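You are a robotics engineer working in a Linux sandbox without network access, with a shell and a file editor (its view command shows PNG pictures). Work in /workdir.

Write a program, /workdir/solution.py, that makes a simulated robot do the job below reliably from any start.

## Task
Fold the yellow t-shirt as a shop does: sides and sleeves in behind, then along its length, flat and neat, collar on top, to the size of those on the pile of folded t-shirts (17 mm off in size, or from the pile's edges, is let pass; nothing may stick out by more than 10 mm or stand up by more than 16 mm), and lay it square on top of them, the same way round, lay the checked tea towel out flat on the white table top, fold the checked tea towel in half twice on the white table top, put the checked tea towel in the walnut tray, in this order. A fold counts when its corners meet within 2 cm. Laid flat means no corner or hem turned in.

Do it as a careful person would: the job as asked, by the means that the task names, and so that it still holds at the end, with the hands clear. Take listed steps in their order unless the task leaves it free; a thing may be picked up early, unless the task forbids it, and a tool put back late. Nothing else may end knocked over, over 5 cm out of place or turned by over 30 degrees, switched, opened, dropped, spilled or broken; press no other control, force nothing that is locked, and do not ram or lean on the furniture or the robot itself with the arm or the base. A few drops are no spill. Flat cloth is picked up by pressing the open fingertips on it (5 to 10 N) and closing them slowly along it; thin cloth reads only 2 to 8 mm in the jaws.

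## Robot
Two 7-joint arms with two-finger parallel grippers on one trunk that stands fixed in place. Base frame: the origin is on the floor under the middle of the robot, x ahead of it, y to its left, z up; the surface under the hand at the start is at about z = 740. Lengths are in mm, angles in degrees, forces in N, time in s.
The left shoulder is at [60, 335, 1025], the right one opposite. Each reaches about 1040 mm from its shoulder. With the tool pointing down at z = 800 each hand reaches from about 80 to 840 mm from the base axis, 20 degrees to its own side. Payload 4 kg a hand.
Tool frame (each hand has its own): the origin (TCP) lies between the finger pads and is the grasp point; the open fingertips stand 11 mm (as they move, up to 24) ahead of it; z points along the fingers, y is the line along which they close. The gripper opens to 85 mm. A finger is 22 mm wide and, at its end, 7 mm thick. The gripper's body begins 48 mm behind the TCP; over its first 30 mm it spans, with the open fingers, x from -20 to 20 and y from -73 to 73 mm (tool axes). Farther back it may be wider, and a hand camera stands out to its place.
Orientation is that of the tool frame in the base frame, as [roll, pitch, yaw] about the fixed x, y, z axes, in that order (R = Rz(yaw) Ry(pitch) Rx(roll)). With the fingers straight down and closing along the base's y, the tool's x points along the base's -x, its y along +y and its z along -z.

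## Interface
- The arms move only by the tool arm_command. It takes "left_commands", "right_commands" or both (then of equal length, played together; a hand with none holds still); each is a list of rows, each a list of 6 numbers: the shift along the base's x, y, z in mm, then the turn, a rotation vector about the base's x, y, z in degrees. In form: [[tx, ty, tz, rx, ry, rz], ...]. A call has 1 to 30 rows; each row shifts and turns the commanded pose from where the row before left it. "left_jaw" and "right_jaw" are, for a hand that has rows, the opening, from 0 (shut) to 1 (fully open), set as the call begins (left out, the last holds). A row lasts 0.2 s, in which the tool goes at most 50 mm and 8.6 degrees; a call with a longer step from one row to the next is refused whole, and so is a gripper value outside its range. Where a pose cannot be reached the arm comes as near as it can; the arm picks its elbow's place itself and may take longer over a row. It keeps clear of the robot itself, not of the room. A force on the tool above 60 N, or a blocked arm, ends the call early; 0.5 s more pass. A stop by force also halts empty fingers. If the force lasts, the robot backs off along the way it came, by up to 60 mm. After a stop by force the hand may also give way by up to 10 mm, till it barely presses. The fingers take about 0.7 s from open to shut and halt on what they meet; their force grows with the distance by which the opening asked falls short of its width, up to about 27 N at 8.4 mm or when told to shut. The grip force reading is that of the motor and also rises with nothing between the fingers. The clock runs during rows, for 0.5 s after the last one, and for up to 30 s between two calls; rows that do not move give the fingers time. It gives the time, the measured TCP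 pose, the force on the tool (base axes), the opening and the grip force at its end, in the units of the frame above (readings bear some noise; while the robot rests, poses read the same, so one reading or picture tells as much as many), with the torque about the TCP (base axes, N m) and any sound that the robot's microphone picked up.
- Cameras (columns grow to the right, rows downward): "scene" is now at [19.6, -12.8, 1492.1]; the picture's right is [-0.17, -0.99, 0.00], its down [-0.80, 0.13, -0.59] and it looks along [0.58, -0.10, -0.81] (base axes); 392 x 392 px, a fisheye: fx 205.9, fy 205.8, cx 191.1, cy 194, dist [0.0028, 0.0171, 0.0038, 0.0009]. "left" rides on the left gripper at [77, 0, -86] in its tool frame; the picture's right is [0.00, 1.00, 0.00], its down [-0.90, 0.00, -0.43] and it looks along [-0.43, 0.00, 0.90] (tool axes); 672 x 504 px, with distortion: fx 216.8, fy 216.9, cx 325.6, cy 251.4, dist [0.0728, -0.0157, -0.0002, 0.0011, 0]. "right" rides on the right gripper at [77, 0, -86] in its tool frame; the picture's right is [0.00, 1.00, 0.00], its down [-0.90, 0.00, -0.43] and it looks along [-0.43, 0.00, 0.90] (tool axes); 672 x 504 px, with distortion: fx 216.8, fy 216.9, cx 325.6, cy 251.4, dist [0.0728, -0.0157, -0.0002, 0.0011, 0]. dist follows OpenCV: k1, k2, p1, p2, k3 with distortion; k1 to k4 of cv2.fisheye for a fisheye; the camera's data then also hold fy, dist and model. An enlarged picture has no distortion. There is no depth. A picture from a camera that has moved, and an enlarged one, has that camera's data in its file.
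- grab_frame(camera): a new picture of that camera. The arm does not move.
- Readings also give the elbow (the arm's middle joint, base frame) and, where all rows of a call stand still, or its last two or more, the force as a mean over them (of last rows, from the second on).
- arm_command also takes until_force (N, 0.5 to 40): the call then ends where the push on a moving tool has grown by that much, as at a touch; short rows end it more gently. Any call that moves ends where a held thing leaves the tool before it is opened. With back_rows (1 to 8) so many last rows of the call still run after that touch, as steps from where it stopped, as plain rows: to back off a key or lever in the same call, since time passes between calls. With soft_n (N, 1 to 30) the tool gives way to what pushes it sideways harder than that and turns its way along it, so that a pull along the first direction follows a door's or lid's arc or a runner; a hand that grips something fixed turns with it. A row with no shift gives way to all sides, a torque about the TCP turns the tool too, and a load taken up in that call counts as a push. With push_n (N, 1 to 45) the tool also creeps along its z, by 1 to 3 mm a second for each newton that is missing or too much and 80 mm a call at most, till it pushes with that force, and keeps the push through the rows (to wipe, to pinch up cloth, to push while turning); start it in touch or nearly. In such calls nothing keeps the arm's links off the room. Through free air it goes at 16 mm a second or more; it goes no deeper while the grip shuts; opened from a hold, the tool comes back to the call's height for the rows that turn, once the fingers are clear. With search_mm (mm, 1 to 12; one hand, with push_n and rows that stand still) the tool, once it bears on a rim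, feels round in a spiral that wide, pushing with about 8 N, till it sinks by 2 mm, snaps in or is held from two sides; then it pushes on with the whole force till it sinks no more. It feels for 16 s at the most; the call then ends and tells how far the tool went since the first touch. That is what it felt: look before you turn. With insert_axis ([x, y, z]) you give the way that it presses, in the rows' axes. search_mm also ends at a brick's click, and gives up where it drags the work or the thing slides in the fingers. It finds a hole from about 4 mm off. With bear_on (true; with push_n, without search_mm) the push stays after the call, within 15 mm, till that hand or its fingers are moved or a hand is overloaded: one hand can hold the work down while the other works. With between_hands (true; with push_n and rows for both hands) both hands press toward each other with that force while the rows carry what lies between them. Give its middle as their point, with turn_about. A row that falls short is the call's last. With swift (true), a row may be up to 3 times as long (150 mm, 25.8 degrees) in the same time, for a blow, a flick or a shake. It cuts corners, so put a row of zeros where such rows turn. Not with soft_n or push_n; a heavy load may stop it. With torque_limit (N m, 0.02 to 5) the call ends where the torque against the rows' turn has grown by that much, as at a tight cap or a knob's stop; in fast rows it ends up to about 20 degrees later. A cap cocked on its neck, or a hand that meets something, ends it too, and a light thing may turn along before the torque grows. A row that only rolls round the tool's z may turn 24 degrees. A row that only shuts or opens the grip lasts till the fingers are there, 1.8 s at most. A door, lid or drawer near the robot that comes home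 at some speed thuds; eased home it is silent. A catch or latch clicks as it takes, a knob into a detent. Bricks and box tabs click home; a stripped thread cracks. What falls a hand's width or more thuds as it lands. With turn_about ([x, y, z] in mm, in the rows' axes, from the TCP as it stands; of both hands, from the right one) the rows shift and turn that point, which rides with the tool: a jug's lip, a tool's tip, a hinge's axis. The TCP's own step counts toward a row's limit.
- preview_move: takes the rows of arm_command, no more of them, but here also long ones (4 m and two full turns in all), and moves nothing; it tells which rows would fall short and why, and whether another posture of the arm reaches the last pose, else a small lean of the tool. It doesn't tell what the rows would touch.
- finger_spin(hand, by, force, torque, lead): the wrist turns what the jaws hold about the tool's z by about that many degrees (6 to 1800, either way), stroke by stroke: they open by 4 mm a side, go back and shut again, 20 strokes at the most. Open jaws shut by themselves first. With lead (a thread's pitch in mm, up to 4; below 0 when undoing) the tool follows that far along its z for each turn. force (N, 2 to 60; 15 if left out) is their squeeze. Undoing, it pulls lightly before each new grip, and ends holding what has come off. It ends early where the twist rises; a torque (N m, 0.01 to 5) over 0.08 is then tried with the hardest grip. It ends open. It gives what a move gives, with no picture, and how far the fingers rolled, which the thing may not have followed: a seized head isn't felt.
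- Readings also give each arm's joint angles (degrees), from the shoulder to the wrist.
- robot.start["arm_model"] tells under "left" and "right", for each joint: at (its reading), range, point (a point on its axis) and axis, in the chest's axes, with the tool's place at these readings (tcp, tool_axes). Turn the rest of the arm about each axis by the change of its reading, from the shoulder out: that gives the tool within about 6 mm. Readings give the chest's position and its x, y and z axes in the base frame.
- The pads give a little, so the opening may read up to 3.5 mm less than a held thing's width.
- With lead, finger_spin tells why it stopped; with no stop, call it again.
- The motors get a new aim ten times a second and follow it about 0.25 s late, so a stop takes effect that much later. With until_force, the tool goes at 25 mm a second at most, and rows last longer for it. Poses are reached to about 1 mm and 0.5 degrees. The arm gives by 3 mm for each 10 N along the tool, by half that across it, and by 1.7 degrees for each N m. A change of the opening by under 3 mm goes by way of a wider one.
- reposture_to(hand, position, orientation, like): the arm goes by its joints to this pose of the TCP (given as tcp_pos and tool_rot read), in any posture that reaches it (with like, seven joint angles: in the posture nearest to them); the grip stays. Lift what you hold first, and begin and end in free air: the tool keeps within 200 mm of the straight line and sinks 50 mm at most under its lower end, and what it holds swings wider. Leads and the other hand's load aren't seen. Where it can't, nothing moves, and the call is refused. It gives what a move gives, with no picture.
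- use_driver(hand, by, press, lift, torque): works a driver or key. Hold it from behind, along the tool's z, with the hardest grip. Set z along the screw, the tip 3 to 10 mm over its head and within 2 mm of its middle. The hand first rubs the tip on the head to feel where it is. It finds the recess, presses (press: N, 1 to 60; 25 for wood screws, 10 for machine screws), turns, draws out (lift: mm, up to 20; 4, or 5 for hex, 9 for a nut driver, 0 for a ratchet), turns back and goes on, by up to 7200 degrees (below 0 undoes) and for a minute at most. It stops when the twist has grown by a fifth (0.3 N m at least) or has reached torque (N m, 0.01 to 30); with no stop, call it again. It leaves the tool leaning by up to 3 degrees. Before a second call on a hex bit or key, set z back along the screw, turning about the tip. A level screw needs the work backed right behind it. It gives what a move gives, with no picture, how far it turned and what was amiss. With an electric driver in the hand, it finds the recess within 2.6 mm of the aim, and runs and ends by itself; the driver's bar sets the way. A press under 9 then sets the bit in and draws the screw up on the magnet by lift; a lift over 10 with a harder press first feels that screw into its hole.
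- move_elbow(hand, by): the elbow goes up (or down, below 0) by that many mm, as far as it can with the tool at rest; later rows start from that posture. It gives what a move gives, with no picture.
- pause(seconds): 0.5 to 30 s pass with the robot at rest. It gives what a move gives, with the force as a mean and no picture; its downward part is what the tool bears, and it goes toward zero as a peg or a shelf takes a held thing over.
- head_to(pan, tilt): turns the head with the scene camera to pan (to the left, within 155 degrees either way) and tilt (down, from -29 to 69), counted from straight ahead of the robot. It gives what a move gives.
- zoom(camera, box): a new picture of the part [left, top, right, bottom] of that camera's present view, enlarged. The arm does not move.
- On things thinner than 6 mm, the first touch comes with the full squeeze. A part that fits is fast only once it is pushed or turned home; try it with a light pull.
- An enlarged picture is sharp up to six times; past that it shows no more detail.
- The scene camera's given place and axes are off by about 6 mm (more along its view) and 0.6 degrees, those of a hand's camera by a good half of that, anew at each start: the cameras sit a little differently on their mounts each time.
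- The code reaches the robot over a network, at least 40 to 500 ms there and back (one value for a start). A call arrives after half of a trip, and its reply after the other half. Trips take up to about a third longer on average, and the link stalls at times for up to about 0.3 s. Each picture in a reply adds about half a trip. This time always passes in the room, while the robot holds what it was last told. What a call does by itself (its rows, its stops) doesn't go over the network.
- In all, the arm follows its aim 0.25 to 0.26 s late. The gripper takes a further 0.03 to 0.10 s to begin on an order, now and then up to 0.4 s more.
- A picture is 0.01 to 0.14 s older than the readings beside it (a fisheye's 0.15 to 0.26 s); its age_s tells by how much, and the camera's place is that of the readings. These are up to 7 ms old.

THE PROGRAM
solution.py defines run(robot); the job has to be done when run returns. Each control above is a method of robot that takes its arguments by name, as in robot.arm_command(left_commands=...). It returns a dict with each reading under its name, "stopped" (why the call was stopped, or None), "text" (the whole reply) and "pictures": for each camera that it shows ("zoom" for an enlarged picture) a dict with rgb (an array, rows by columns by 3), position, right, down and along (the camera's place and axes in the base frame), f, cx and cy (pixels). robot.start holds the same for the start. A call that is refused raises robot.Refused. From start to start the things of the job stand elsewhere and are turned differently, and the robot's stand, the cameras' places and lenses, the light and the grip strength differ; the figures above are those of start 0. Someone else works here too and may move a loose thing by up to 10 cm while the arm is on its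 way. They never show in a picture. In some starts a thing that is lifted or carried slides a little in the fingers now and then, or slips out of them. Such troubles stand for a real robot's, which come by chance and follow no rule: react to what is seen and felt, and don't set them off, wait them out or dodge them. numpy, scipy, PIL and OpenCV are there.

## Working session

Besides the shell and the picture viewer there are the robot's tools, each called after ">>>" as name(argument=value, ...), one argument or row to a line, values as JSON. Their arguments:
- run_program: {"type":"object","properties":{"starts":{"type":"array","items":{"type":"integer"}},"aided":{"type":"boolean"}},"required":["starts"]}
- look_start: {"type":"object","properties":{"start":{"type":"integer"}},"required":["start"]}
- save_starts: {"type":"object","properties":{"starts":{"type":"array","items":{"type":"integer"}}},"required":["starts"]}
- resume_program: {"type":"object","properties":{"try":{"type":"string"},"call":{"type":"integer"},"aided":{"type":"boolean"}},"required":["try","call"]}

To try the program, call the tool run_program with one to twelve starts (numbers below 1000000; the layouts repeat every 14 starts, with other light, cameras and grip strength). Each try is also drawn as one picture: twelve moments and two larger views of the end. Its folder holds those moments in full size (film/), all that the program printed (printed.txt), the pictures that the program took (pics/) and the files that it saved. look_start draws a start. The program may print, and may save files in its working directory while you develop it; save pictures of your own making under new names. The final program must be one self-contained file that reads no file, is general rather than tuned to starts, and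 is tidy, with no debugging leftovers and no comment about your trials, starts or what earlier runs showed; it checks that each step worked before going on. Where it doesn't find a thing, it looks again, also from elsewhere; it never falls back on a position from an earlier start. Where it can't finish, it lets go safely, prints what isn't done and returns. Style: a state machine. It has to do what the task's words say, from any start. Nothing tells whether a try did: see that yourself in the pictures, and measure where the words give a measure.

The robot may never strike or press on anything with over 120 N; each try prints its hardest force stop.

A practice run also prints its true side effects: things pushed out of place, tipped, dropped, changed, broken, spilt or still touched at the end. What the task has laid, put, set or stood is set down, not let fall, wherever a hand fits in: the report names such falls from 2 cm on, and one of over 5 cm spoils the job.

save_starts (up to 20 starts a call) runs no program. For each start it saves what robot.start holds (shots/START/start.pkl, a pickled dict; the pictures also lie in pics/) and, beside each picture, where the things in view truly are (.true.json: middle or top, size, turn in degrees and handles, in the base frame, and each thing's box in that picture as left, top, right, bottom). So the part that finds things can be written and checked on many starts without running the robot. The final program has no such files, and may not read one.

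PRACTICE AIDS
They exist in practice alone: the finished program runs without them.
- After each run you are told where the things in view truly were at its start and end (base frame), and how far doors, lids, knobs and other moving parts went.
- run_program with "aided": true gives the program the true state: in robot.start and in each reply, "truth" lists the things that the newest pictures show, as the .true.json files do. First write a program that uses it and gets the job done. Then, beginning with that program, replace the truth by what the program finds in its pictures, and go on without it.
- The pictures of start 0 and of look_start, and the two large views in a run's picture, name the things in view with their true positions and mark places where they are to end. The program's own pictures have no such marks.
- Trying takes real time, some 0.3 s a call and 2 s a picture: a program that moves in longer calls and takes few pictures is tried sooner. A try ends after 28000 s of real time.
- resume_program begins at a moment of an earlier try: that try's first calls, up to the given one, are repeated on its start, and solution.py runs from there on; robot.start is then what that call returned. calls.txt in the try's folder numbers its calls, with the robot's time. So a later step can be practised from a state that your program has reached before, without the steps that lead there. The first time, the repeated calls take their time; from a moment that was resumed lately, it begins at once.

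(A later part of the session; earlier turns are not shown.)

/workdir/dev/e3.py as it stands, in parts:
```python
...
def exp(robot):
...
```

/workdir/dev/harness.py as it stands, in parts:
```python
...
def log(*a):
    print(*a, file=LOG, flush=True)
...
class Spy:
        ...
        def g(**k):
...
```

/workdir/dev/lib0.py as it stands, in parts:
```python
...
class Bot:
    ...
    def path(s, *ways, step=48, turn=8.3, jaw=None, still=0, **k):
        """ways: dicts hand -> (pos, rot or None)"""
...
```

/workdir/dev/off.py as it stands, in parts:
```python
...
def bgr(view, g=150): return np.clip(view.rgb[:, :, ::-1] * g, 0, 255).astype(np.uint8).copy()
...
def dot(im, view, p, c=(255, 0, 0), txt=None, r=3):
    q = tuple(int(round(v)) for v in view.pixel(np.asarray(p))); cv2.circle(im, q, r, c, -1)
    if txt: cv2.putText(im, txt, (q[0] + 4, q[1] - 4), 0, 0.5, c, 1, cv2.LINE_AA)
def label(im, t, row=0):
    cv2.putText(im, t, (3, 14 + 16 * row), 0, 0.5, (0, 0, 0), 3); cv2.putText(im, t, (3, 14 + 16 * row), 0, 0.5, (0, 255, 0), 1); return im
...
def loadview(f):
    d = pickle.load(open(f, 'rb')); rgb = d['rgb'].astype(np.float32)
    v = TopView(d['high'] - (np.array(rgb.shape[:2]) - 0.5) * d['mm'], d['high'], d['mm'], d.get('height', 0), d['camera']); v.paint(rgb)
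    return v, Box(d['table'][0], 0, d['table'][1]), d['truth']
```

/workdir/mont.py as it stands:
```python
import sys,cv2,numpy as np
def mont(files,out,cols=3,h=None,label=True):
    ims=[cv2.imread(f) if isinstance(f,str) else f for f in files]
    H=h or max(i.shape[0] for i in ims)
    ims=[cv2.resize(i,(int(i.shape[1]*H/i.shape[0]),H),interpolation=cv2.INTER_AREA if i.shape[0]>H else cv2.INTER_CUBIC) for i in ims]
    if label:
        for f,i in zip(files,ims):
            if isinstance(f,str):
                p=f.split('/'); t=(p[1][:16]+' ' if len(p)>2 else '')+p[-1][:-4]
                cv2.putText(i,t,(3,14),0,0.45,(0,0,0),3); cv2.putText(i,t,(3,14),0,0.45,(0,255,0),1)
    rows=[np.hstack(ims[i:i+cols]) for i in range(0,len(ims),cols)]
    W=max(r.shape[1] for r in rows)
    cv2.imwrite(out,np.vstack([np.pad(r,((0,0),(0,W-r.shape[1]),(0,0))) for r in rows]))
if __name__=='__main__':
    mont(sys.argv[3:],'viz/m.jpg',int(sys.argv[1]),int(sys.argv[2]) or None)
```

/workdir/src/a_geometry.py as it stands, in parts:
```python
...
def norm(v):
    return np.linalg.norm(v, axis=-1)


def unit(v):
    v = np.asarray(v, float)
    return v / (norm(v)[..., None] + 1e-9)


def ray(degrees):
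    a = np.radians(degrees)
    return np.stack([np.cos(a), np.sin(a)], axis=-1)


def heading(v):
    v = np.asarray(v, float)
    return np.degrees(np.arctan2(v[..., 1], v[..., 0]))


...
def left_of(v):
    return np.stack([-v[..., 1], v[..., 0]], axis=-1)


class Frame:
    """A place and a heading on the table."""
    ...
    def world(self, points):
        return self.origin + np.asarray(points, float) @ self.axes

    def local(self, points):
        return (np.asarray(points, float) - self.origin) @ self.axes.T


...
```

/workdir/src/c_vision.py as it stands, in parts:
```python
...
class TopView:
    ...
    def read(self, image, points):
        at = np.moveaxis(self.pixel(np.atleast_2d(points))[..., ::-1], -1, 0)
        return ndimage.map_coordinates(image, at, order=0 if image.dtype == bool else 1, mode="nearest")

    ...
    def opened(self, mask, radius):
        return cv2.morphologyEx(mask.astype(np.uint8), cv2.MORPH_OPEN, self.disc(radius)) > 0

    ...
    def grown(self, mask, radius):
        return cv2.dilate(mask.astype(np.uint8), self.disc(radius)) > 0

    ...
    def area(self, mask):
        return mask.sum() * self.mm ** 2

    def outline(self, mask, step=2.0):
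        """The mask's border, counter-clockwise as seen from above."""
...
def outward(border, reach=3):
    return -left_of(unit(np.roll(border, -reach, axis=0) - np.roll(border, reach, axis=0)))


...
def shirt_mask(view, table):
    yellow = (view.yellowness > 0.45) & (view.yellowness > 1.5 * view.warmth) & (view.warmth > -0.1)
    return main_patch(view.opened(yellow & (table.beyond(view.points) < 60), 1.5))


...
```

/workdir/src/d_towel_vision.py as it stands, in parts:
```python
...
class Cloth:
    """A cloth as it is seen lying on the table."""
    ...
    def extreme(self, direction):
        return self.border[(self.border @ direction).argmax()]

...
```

```bash
cd /workdir && cat > dev/grips.py <<'EOF'
import re,sys,glob
def calls(f):
    out=[]
    for l in open(f):
        m=re.match(r'(\d+) (\w+) real',l)
        if m: out.append(dict(n=int(m[1]),name=m[2],line=l,h={},after=[]))
        elif out:
            m=re.match(r'\s+([lr]) (\[.*?\]) F(\[.*?\]) w(\S+) g(\S+) q(\[.*\])',l)
            if m: out[-1]['h'][m[1]]=dict(p=eval(m[2]),F=eval(m[3]),w=float(m[4]),g=float(m[5]),q=eval(m[6]))
            else: out[-1]['after'].append(l)
    return out
if __name__=='__main__':
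  for d in sorted(glob.glob(f'runs/{sys.argv[1]}_*')):
    C=[c for c in calls(d+'/log.txt') if c['name']=='arm_command']; s=d[9:]+': '
    for i,c in enumerate(C):
        if 'push_n' in c['line'] and "jaw': 0.0" in c['line']:
            s+=f"[{c['n']}"
            for h,v in c['h'].items():
                seq=[v]
                for e in C[i+1:]:
                    if re.search(r"jaw': 0\.[1-9]",e['line']) or h not in e['h']: break
                    seq.append(e['h'][h])
                s+=f" {h}{v['w']}/{v['g']:.0f}"+(f">{seq[-1]['w']}/{seq[-1]['g']:.0f}" if abs(seq[-1]['w']-v['w'])>1 or abs(seq[-1]['g']-v['g'])>8 else '')
            s+='] '
    print(s)
EOF
python3 dev/grips.py 005
```

```text
start0: [35 l6.8/12] [46 l7.5/6>5.9/3 r4.3/27] [63 l4.2/9 r4.4/7] [80 l4.1/6 r5.7/5>3.3/26] [105 l4.1/27 r2.3/7] [120 l3.1/26 r3.6/27] [135 l5.8/21 r0.0/20] 
start1: [35 l6.4/13] [45 l3.6/30 r4.9/28] [62 l6.0/5>3.5/30 r4.7/7] [79 l3.3/5 r4.7/6] [104 l4.2/29 r3.9/30] [117 l3.0/13 r5.8/5] [133 l3.6/30 r3.4/30] 
start13: [35 l6.6/22] [46 l3.2/15 r6.3/11>4.7/37] [63 l5.9/6 r5.1/8] [80 l2.4/37 r3.1/37] [105 l4.7/37 r3.3/36] [118 l3.0/37 r3.6/36] 
start15: [35 l5.9/8>2.4/27] [49 l3.3/27 r1.8/26] [64 l5.3/7>2.7/27 r3.3/10>2.1/27] [79 l0.0/22 r2.2/27] [89 l4.7/5>2.5/27 r2.6/8] [104 l4.4/8>2.6/27 r4.4/8>2.6/27] [119 l2.5/27 r2.6/27] [136 l2.1/27 r2.3/27] [151 l2.1/27 r2.3/27] [166 l2.9/9 r6.5/6] [178 l6.7/10>2.5/26 r3.6/8>2.7/27] [193 l5.1/4>2.3/27 r5.2/4>2.3/27] [208 l3.8/7 r3.5/4] [223 l2.0/26 r2.9/6] [238 l2.4/6 r2.8/4] [253 l4.1/4>2.3/26 r2.8/6] [268 l4.3/27>0.0/17 r2.4/27] 
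start17: [24 l8.1/21>4.8/14] [38 l2.9/22 r8.0/9>3.2/22] [53 l4.3/13 r3.2/22] [68 l3.6/21 r2.2/22] [83 l4.2/22 r2.6/22] [98 l6.8/14>5.2/22 r1.9/21] [113 l9.2/22 r4.2/22] [130 l3.6/22 r9.6/22>2.8/22] [145 l3.3/22 r3.3/22] [160 l6.0/22 r3.7/22] [175 l3.7/22 r4.1/22] [190 l3.3/22 r2.7/22] [205 l4.6/21 r4.0/3] [220 l4.5/22 r2.6/22] [235 l12.1/22 r4.0/2>3.2/22] [250 l6.1/22 r2.8/22] 
start2: [35 l6.6/17] [46 l4.6/25 r5.9/22>5.0/38] [61 l5.0/39 r3.2/39] [76 l3.9/12 r4.4/6>3.0/39] [97 l2.3/38 r5.9/6>3.8/39] 
start21: [24 l6.9/10>3.8/30] [37 l2.3/30] [51 l1.8/30 r1.9/30] [66 l6.0/10>2.2/30 r6.4/10>2.1/30] [81 l7.2/13>2.0/30 r2.4/30] [96 l4.0/6 r0.0/24] [106 l2.2/30 r4.5/9>2.9/4] [125 l2.4/30 r2.4/30] [140 l0.0/20 r3.4/8] [150 l6.2/10>1.9/30 r6.3/12>2.2/30] 
start25: [24 l4.7/45] [38 l0.0/35 r3.3/10] [50 l0.0/36 r3.3/14] [62 l2.0/45 r2.2/9] [77 l3.2/7 r2.4/7] [92 l2.4/6 r1.8/44] [107 l2.8/11 r2.7/19>2.1/45] [126 l3.2/5>1.8/44 r3.6/10>2.1/45] [141 l2.4/19 r0.0/34] [153 l3.0/9 r3.1/15>0.0/0] [167 l3.0/10 r2.5/45] [184 l3.6/8 r0.1/36] [196 l3.0/12 r3.4/6>2.4/45] [211 l3.0/10 r3.4/10] [226 l2.6/45 r4.3/7>2.4/45] [243 l2.7/16 r2.7/15] 
start26: [24 l3.8/6] [38 l3.1/34 r2.4/34] [53 l0.1/2 r3.2/5] [63 l3.1/5 r2.4/8] [80 l7.7/31>2.2/14 r4.8/5>1.8/34] [95 l5.5/6>2.5/34 r2.6/34] [112 l2.1/34 r4.3/5>2.5/34] [129 l3.2/7 r5.9/19>4.0/34] [144 l2.6/14 r10.6/34] [157 l3.2/8 r1.9/34] [172 l2.1/6 r3.1/3>2.5/34] [187 l3.8/7 r4.8/6>0.0/28] [199 l2.7/15 r2.4/15] [211 l3.2/5>1.2/34 r3.1/7] [226 l3.7/4>2.4/33 r2.4/34] 
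start4: [43 r5.8/28] [54 l4.3/28 r4.5/17>4.0/28] [71 l3.9/28 r3.5/28] [88 l5.0/5>3.3/28 r4.9/5] [113 l4.4/9 r4.5/10] [128 l2.7/28 r4.3/28] [143 l4.1/28 r0.7/28] 
start5: [35 l7.3/14] [45 l4.8/6>2.7/34 r4.8/34] [62 l4.4/21 r3.8/34] [77 l2.1/34 r4.5/5] [102 l6.4/5 r6.0/7] [115 l2.6/33 r4.2/34] [130 l7.7/7 r0.1/25] 
start6: [42 l6.4/17] [53 l4.1/27 r6.2/9>4.4/27] [70 l3.3/26 r3.9/10] [87 l3.8/27 r4.9/6] [112 l4.8/17 r3.6/10] [124 l3.4/27 r4.0/27] [139 l3.9/10 r0.1/23] 
```

```bash
cd /workdir && cat > dev/t3.py <<'EOF'
exec(open('/workdir/dev/off.py').read())
sys.path.insert(0,'dev')
from grips import calls
ims=[]
for s,n,h in ((15,79,'l'),(21,96,'r'),(21,140,'l'),(25,38,'l'),(25,141,'r'),(25,184,'r'),(26,53,'l'),(25,153,'r')):
    C={c['n']:c for c in calls(f'runs/005_start{s}/log.txt')}
    print(s,n,[(C[k]['h'][h]['p'],C[k]['h'][h]['F']) for k in (n-2,n-1,n)], C[n]['h'][h]['q'], re.search(r'sim (\S+)',C[n-1]['line'])[1], re.search(r'sim (\S+)',C[n]['line'])[1])
    f=[x for x in sorted(glob.glob(f'runs/005_start{s}/v*towel*.jpg')) if int(x.split('_')[-1][:-4])<n][-1]
    v,T,tr=loadview(f.rsplit('_',1)[0]+'.pkl'); im=bgr(v,170)
    for hh in 'lr': dot(im,v,C[n]['h'][hh]['p'][:2],(255,0,0) if hh==h else (0,200,0),r=5)
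    ims.append(label(im,f'{s} {n}'))
mont(ims,'viz/m.jpg',4,400)
EOF
python3 dev/t3.py
```

```text
15 79 [([395.7, 190.3, 764.4], [0.2, 0.0, 0.9]), ([395.7, 190.3, 764.0], [-0.6, 0.2, 5.3]), ([396.2, 190.2, 765.5], [0.0, -2.5, 6.4])] [13, 37, -14, 122, 24, 24, -46] 125.5 127.5
21 96 [([462.3, 9.7, 766.4], [0.7, -0.7, -0.1]), ([462.7, 10.3, 763.9], [-0.6, -0.6, 4.1]), ([463.0, 10.6, 765.4], [0.1, -0.1, 6.4])] [59, 52, 33, 90, -35, 49, -93] 172.9 178.5
21 140 [([584.5, -84.1, 766.5], [-3.6, 15.1, 2.6]), ([585.1, -84.3, 765.7], [-2.4, 15.7, 5.2]), ([582.9, -93.1, 765.3], [-1.4, 1.4, 7.7])] [38, 66, -3, 48, 3, 66, 44] 254.3 259.9
25 38 [([578.2, 514.1, 763.7], [0.1, 0.9, -0.5]), ([578.8, 514.0, 762.2], [-1.2, -0.5, 4.8]), ([580.1, 514.8, 763.8], [1.4, 0.2, 7.8])] [-20, 51, -1, 83, 1, 46, -64] 62.6 68.3
25 141 [([800.9, 216.2, 773.6], [0.1, -0.7, 1.1]), ([805.4, 220.4, 767.1], [0.1, -0.1, 0.0]), ([814.4, 230.5, 765.0], [-3.2, -1.3, 7.7])] [32, 85, -11, 22, -5, 28, 22] 279.1 284.9
25 184 [([525.2, 176.8, 765.7], [-0.7, 0.1, 0.1]), ([525.9, 177.0, 764.1], [-0.6, -0.5, 4.4]), ([528.7, 178.4, 766.5], [3.7, 1.7, 7.3])] [54, 68, 23, 43, -22, 70, -112] 370.5 376.2
26 53 [([525.3, 224.9, 767.3], [-0.8, -1.0, 0.6]), ([525.0, 224.5, 763.7], [-1.1, 0.2, 4.8]), ([526.4, 224.2, 765.6], [1.2, 0.4, 6.5])] [5, 45, -11, 100, 13, 37, -29] 87.7 93.4
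25 153 [([799.2, 237.3, 763.3], [0.1, -0.1, 4.7]), ([800.1, 238.1, 763.3], [-1.0, -1.3, 6.4]), ([795.8, 241.8, 764.7], [-5.2, 1.8, 7.8])] [31, 82, -15, 31, -2, 21, 23] 303.2 308.9
```

View /workdir/viz/m.jpg

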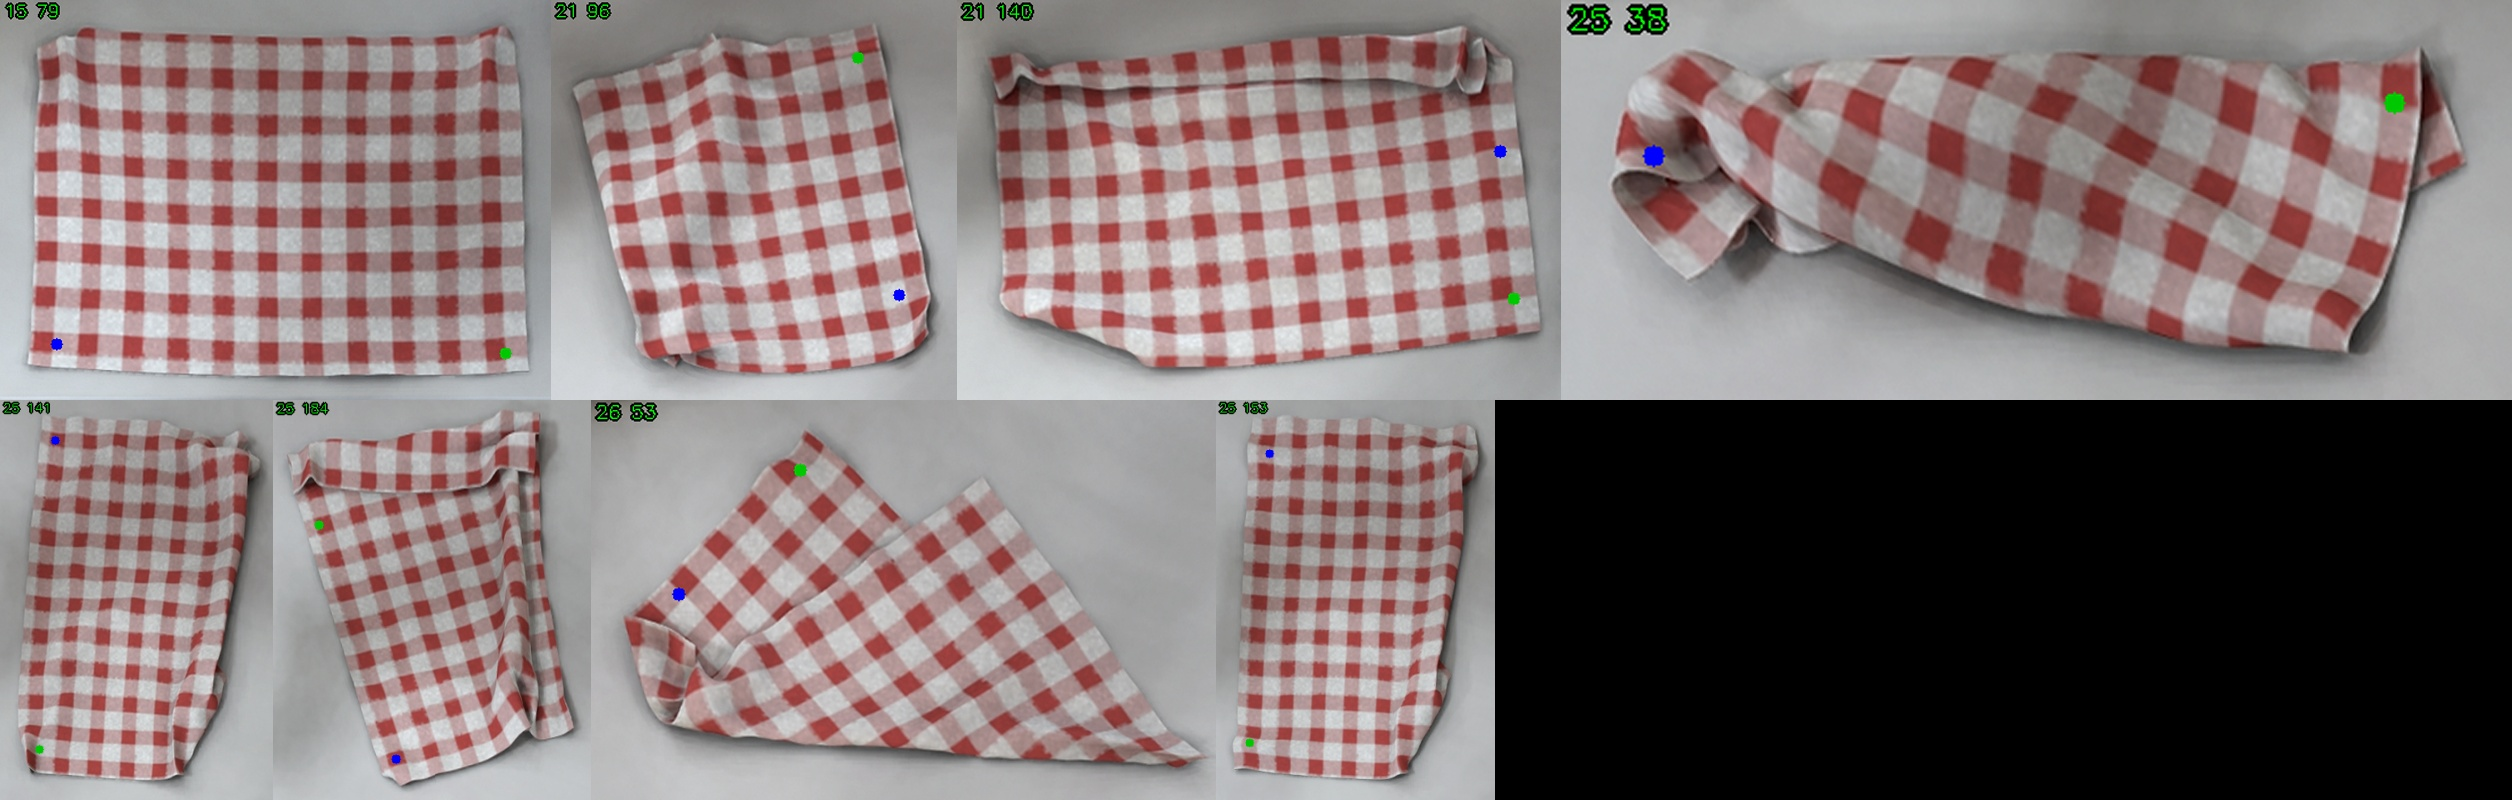

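```bash
cd /workdir && cat > src/e_shirt_vision.py <<'EOF'
# ---------------------------------------------------------------- reading the shirt
# Pattern points are (from the hem toward the collar, to the left of the middle).

SHIRT_LENGTH, HEM_HALF, SLEEVE_TIP = 435.0, 151.0, np.array([342.0, 243.0])
PATTERN = {
    "hem": [(0, HEM_HALF), (0, 0)],
    "waist": [(110, 153), (0, HEM_HALF)],
    "chest": [(235, 156), (110, 153)],
    "shoulder": [(428, 62), (395, 130)],
    "collar": [(421, 0), (424, 28), (SHIRT_LENGTH, 50), (428, 62)],
}


def pattern_edge(part):
    """Rows of [point, outward direction] along a part of the flat shirt's outline, both halves."""
    rows = []
    for start, end in itertools.pairwise(np.array(PATTERN[part], float)):
        for point in np.linspace(start, end, 2 * round(norm(end - start) / 9) + 1)[1::2]:
            rows.append([*point, *-left_of(unit(end - start))])
    return np.vstack([rows, np.array(rows) * [1, -1, 1, -1]])


class Shirt(Cloth):
    """Parts of its outline are recognised by laying the pattern on it."""

    TURN_WEIGHT = 14.0

    def __init__(self, view, mask):
        super().__init__(view, mask, 5.0)
        self.tree = cKDTree(np.c_[self.border, self.TURN_WEIGHT * outward(self.border)])
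        self.print_shows = view.area(mask & (view.warmth > 0.75) & ~view.grown(~mask, 6)) > 150

    def nearest(self, frame, edge):
        apart, index = self.tree.query(np.c_[frame.world(edge[:, :2]), self.TURN_WEIGHT * edge[:, 2:] @ frame.axes])
        return apart, self.border[index]

    def match(self, frame, *parts):
        """From 0 to 1, how well the worst half of these parts is met."""
        misses = (self.nearest(frame, pattern_edge(part))[0].reshape(2, -1) for part in parts)
        return min(np.exp(-(miss / 12) ** 2).mean(axis=1).min() for miss in misses)

    def refine(self, frame, edge):
        for reach in np.geomspace(40, 8, 14):
            apart, seen = self.nearest(frame, edge)
            weight = 1 / (1 + (apart / reach) ** 2) ** 2
            middle, seen_middle = (np.average(points, axis=0, weights=weight) for points in (edge[:, :2], seen))
            spread = ((edge[:, :2] - middle).T * weight) @ (seen - seen_middle)
            angle = heading([np.trace(spread), spread[0, 1] - spread[1, 0]])
            frame = Frame(seen_middle - Frame((0, 0), angle).world(middle), angle)
        return frame

    def fit(self, *parts):
        """The pattern's frame in which these parts lie best on the outline."""
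        edge = np.vstack([pattern_edge(part) for part in parts])
        frames = []
        for angle in range(0, 360, 20):
            along = Frame(self.centre, angle).local(self.border)[:, 0]
            back = along.min() if "hem" in parts else along.max() - SHIRT_LENGTH
            frames += [self.refine(Frame(Frame(self.centre, angle).world([back, aside]), angle), edge)
                       for aside in (-50, 0, 50)]
        return max(frames, key=lambda frame: np.exp(-(self.nearest(frame, edge)[0] / 10) ** 2).mean())


EOF
cat > dev/t3.py <<'EOF'
exec(open('/workdir/dev/off.py').read())
import time
ims=[]
for s in (0,1,2,4,5,6,13):
  for k in (2,4,6,8):
    v,T,tr=loadview(f'runs/005_start{s}/v0{k}_shirt.pkl'); m=shirt_mask(v,T); S=Shirt(v,m); im=bgr(v,170); t=time.time()
    F=S.fit('collar','shoulder','chest'); G=S.fit('hem','waist'); H=S.fit(*PATTERN); t=time.time()-t
    for p in ('collar','shoulder','chest'):
        for q in F.world(pattern_edge(p)[:,:2]): dot(im,v,q,(255,0,0),r=2)
    for p in ('hem','waist'):
        for q in G.world(pattern_edge(p)[:,:2]): dot(im,v,q,(0,0,255),r=2)
    if k==2:
        O=Cloth(v,v.opened(m,9))
        for a in (140,-112): dot(im,v,O.extreme(ray(a)),(0,255,0),r=5)
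        for c in tr['own_corners'][:2]: dot(im,v,c[:2],(0,0,0),r=4)
    im=cv2.resize(np.pad(im,((0,max(0,560-im.shape[0])),(0,max(0,560-im.shape[1])),(0,0))),(250,250),interpolation=cv2.INTER_AREA)
    label(im,'top %.2f hem %.2f all %.2f'%(S.match(F,'collar','shoulder'),S.match(G,'hem','waist'),S.match(H,*PATTERN)),14); ims.append(im)
print(t)
mont(ims,'viz/m.jpg',8)
EOF
python3 dev/t3.py
```

```text
0.29318666458129883
```

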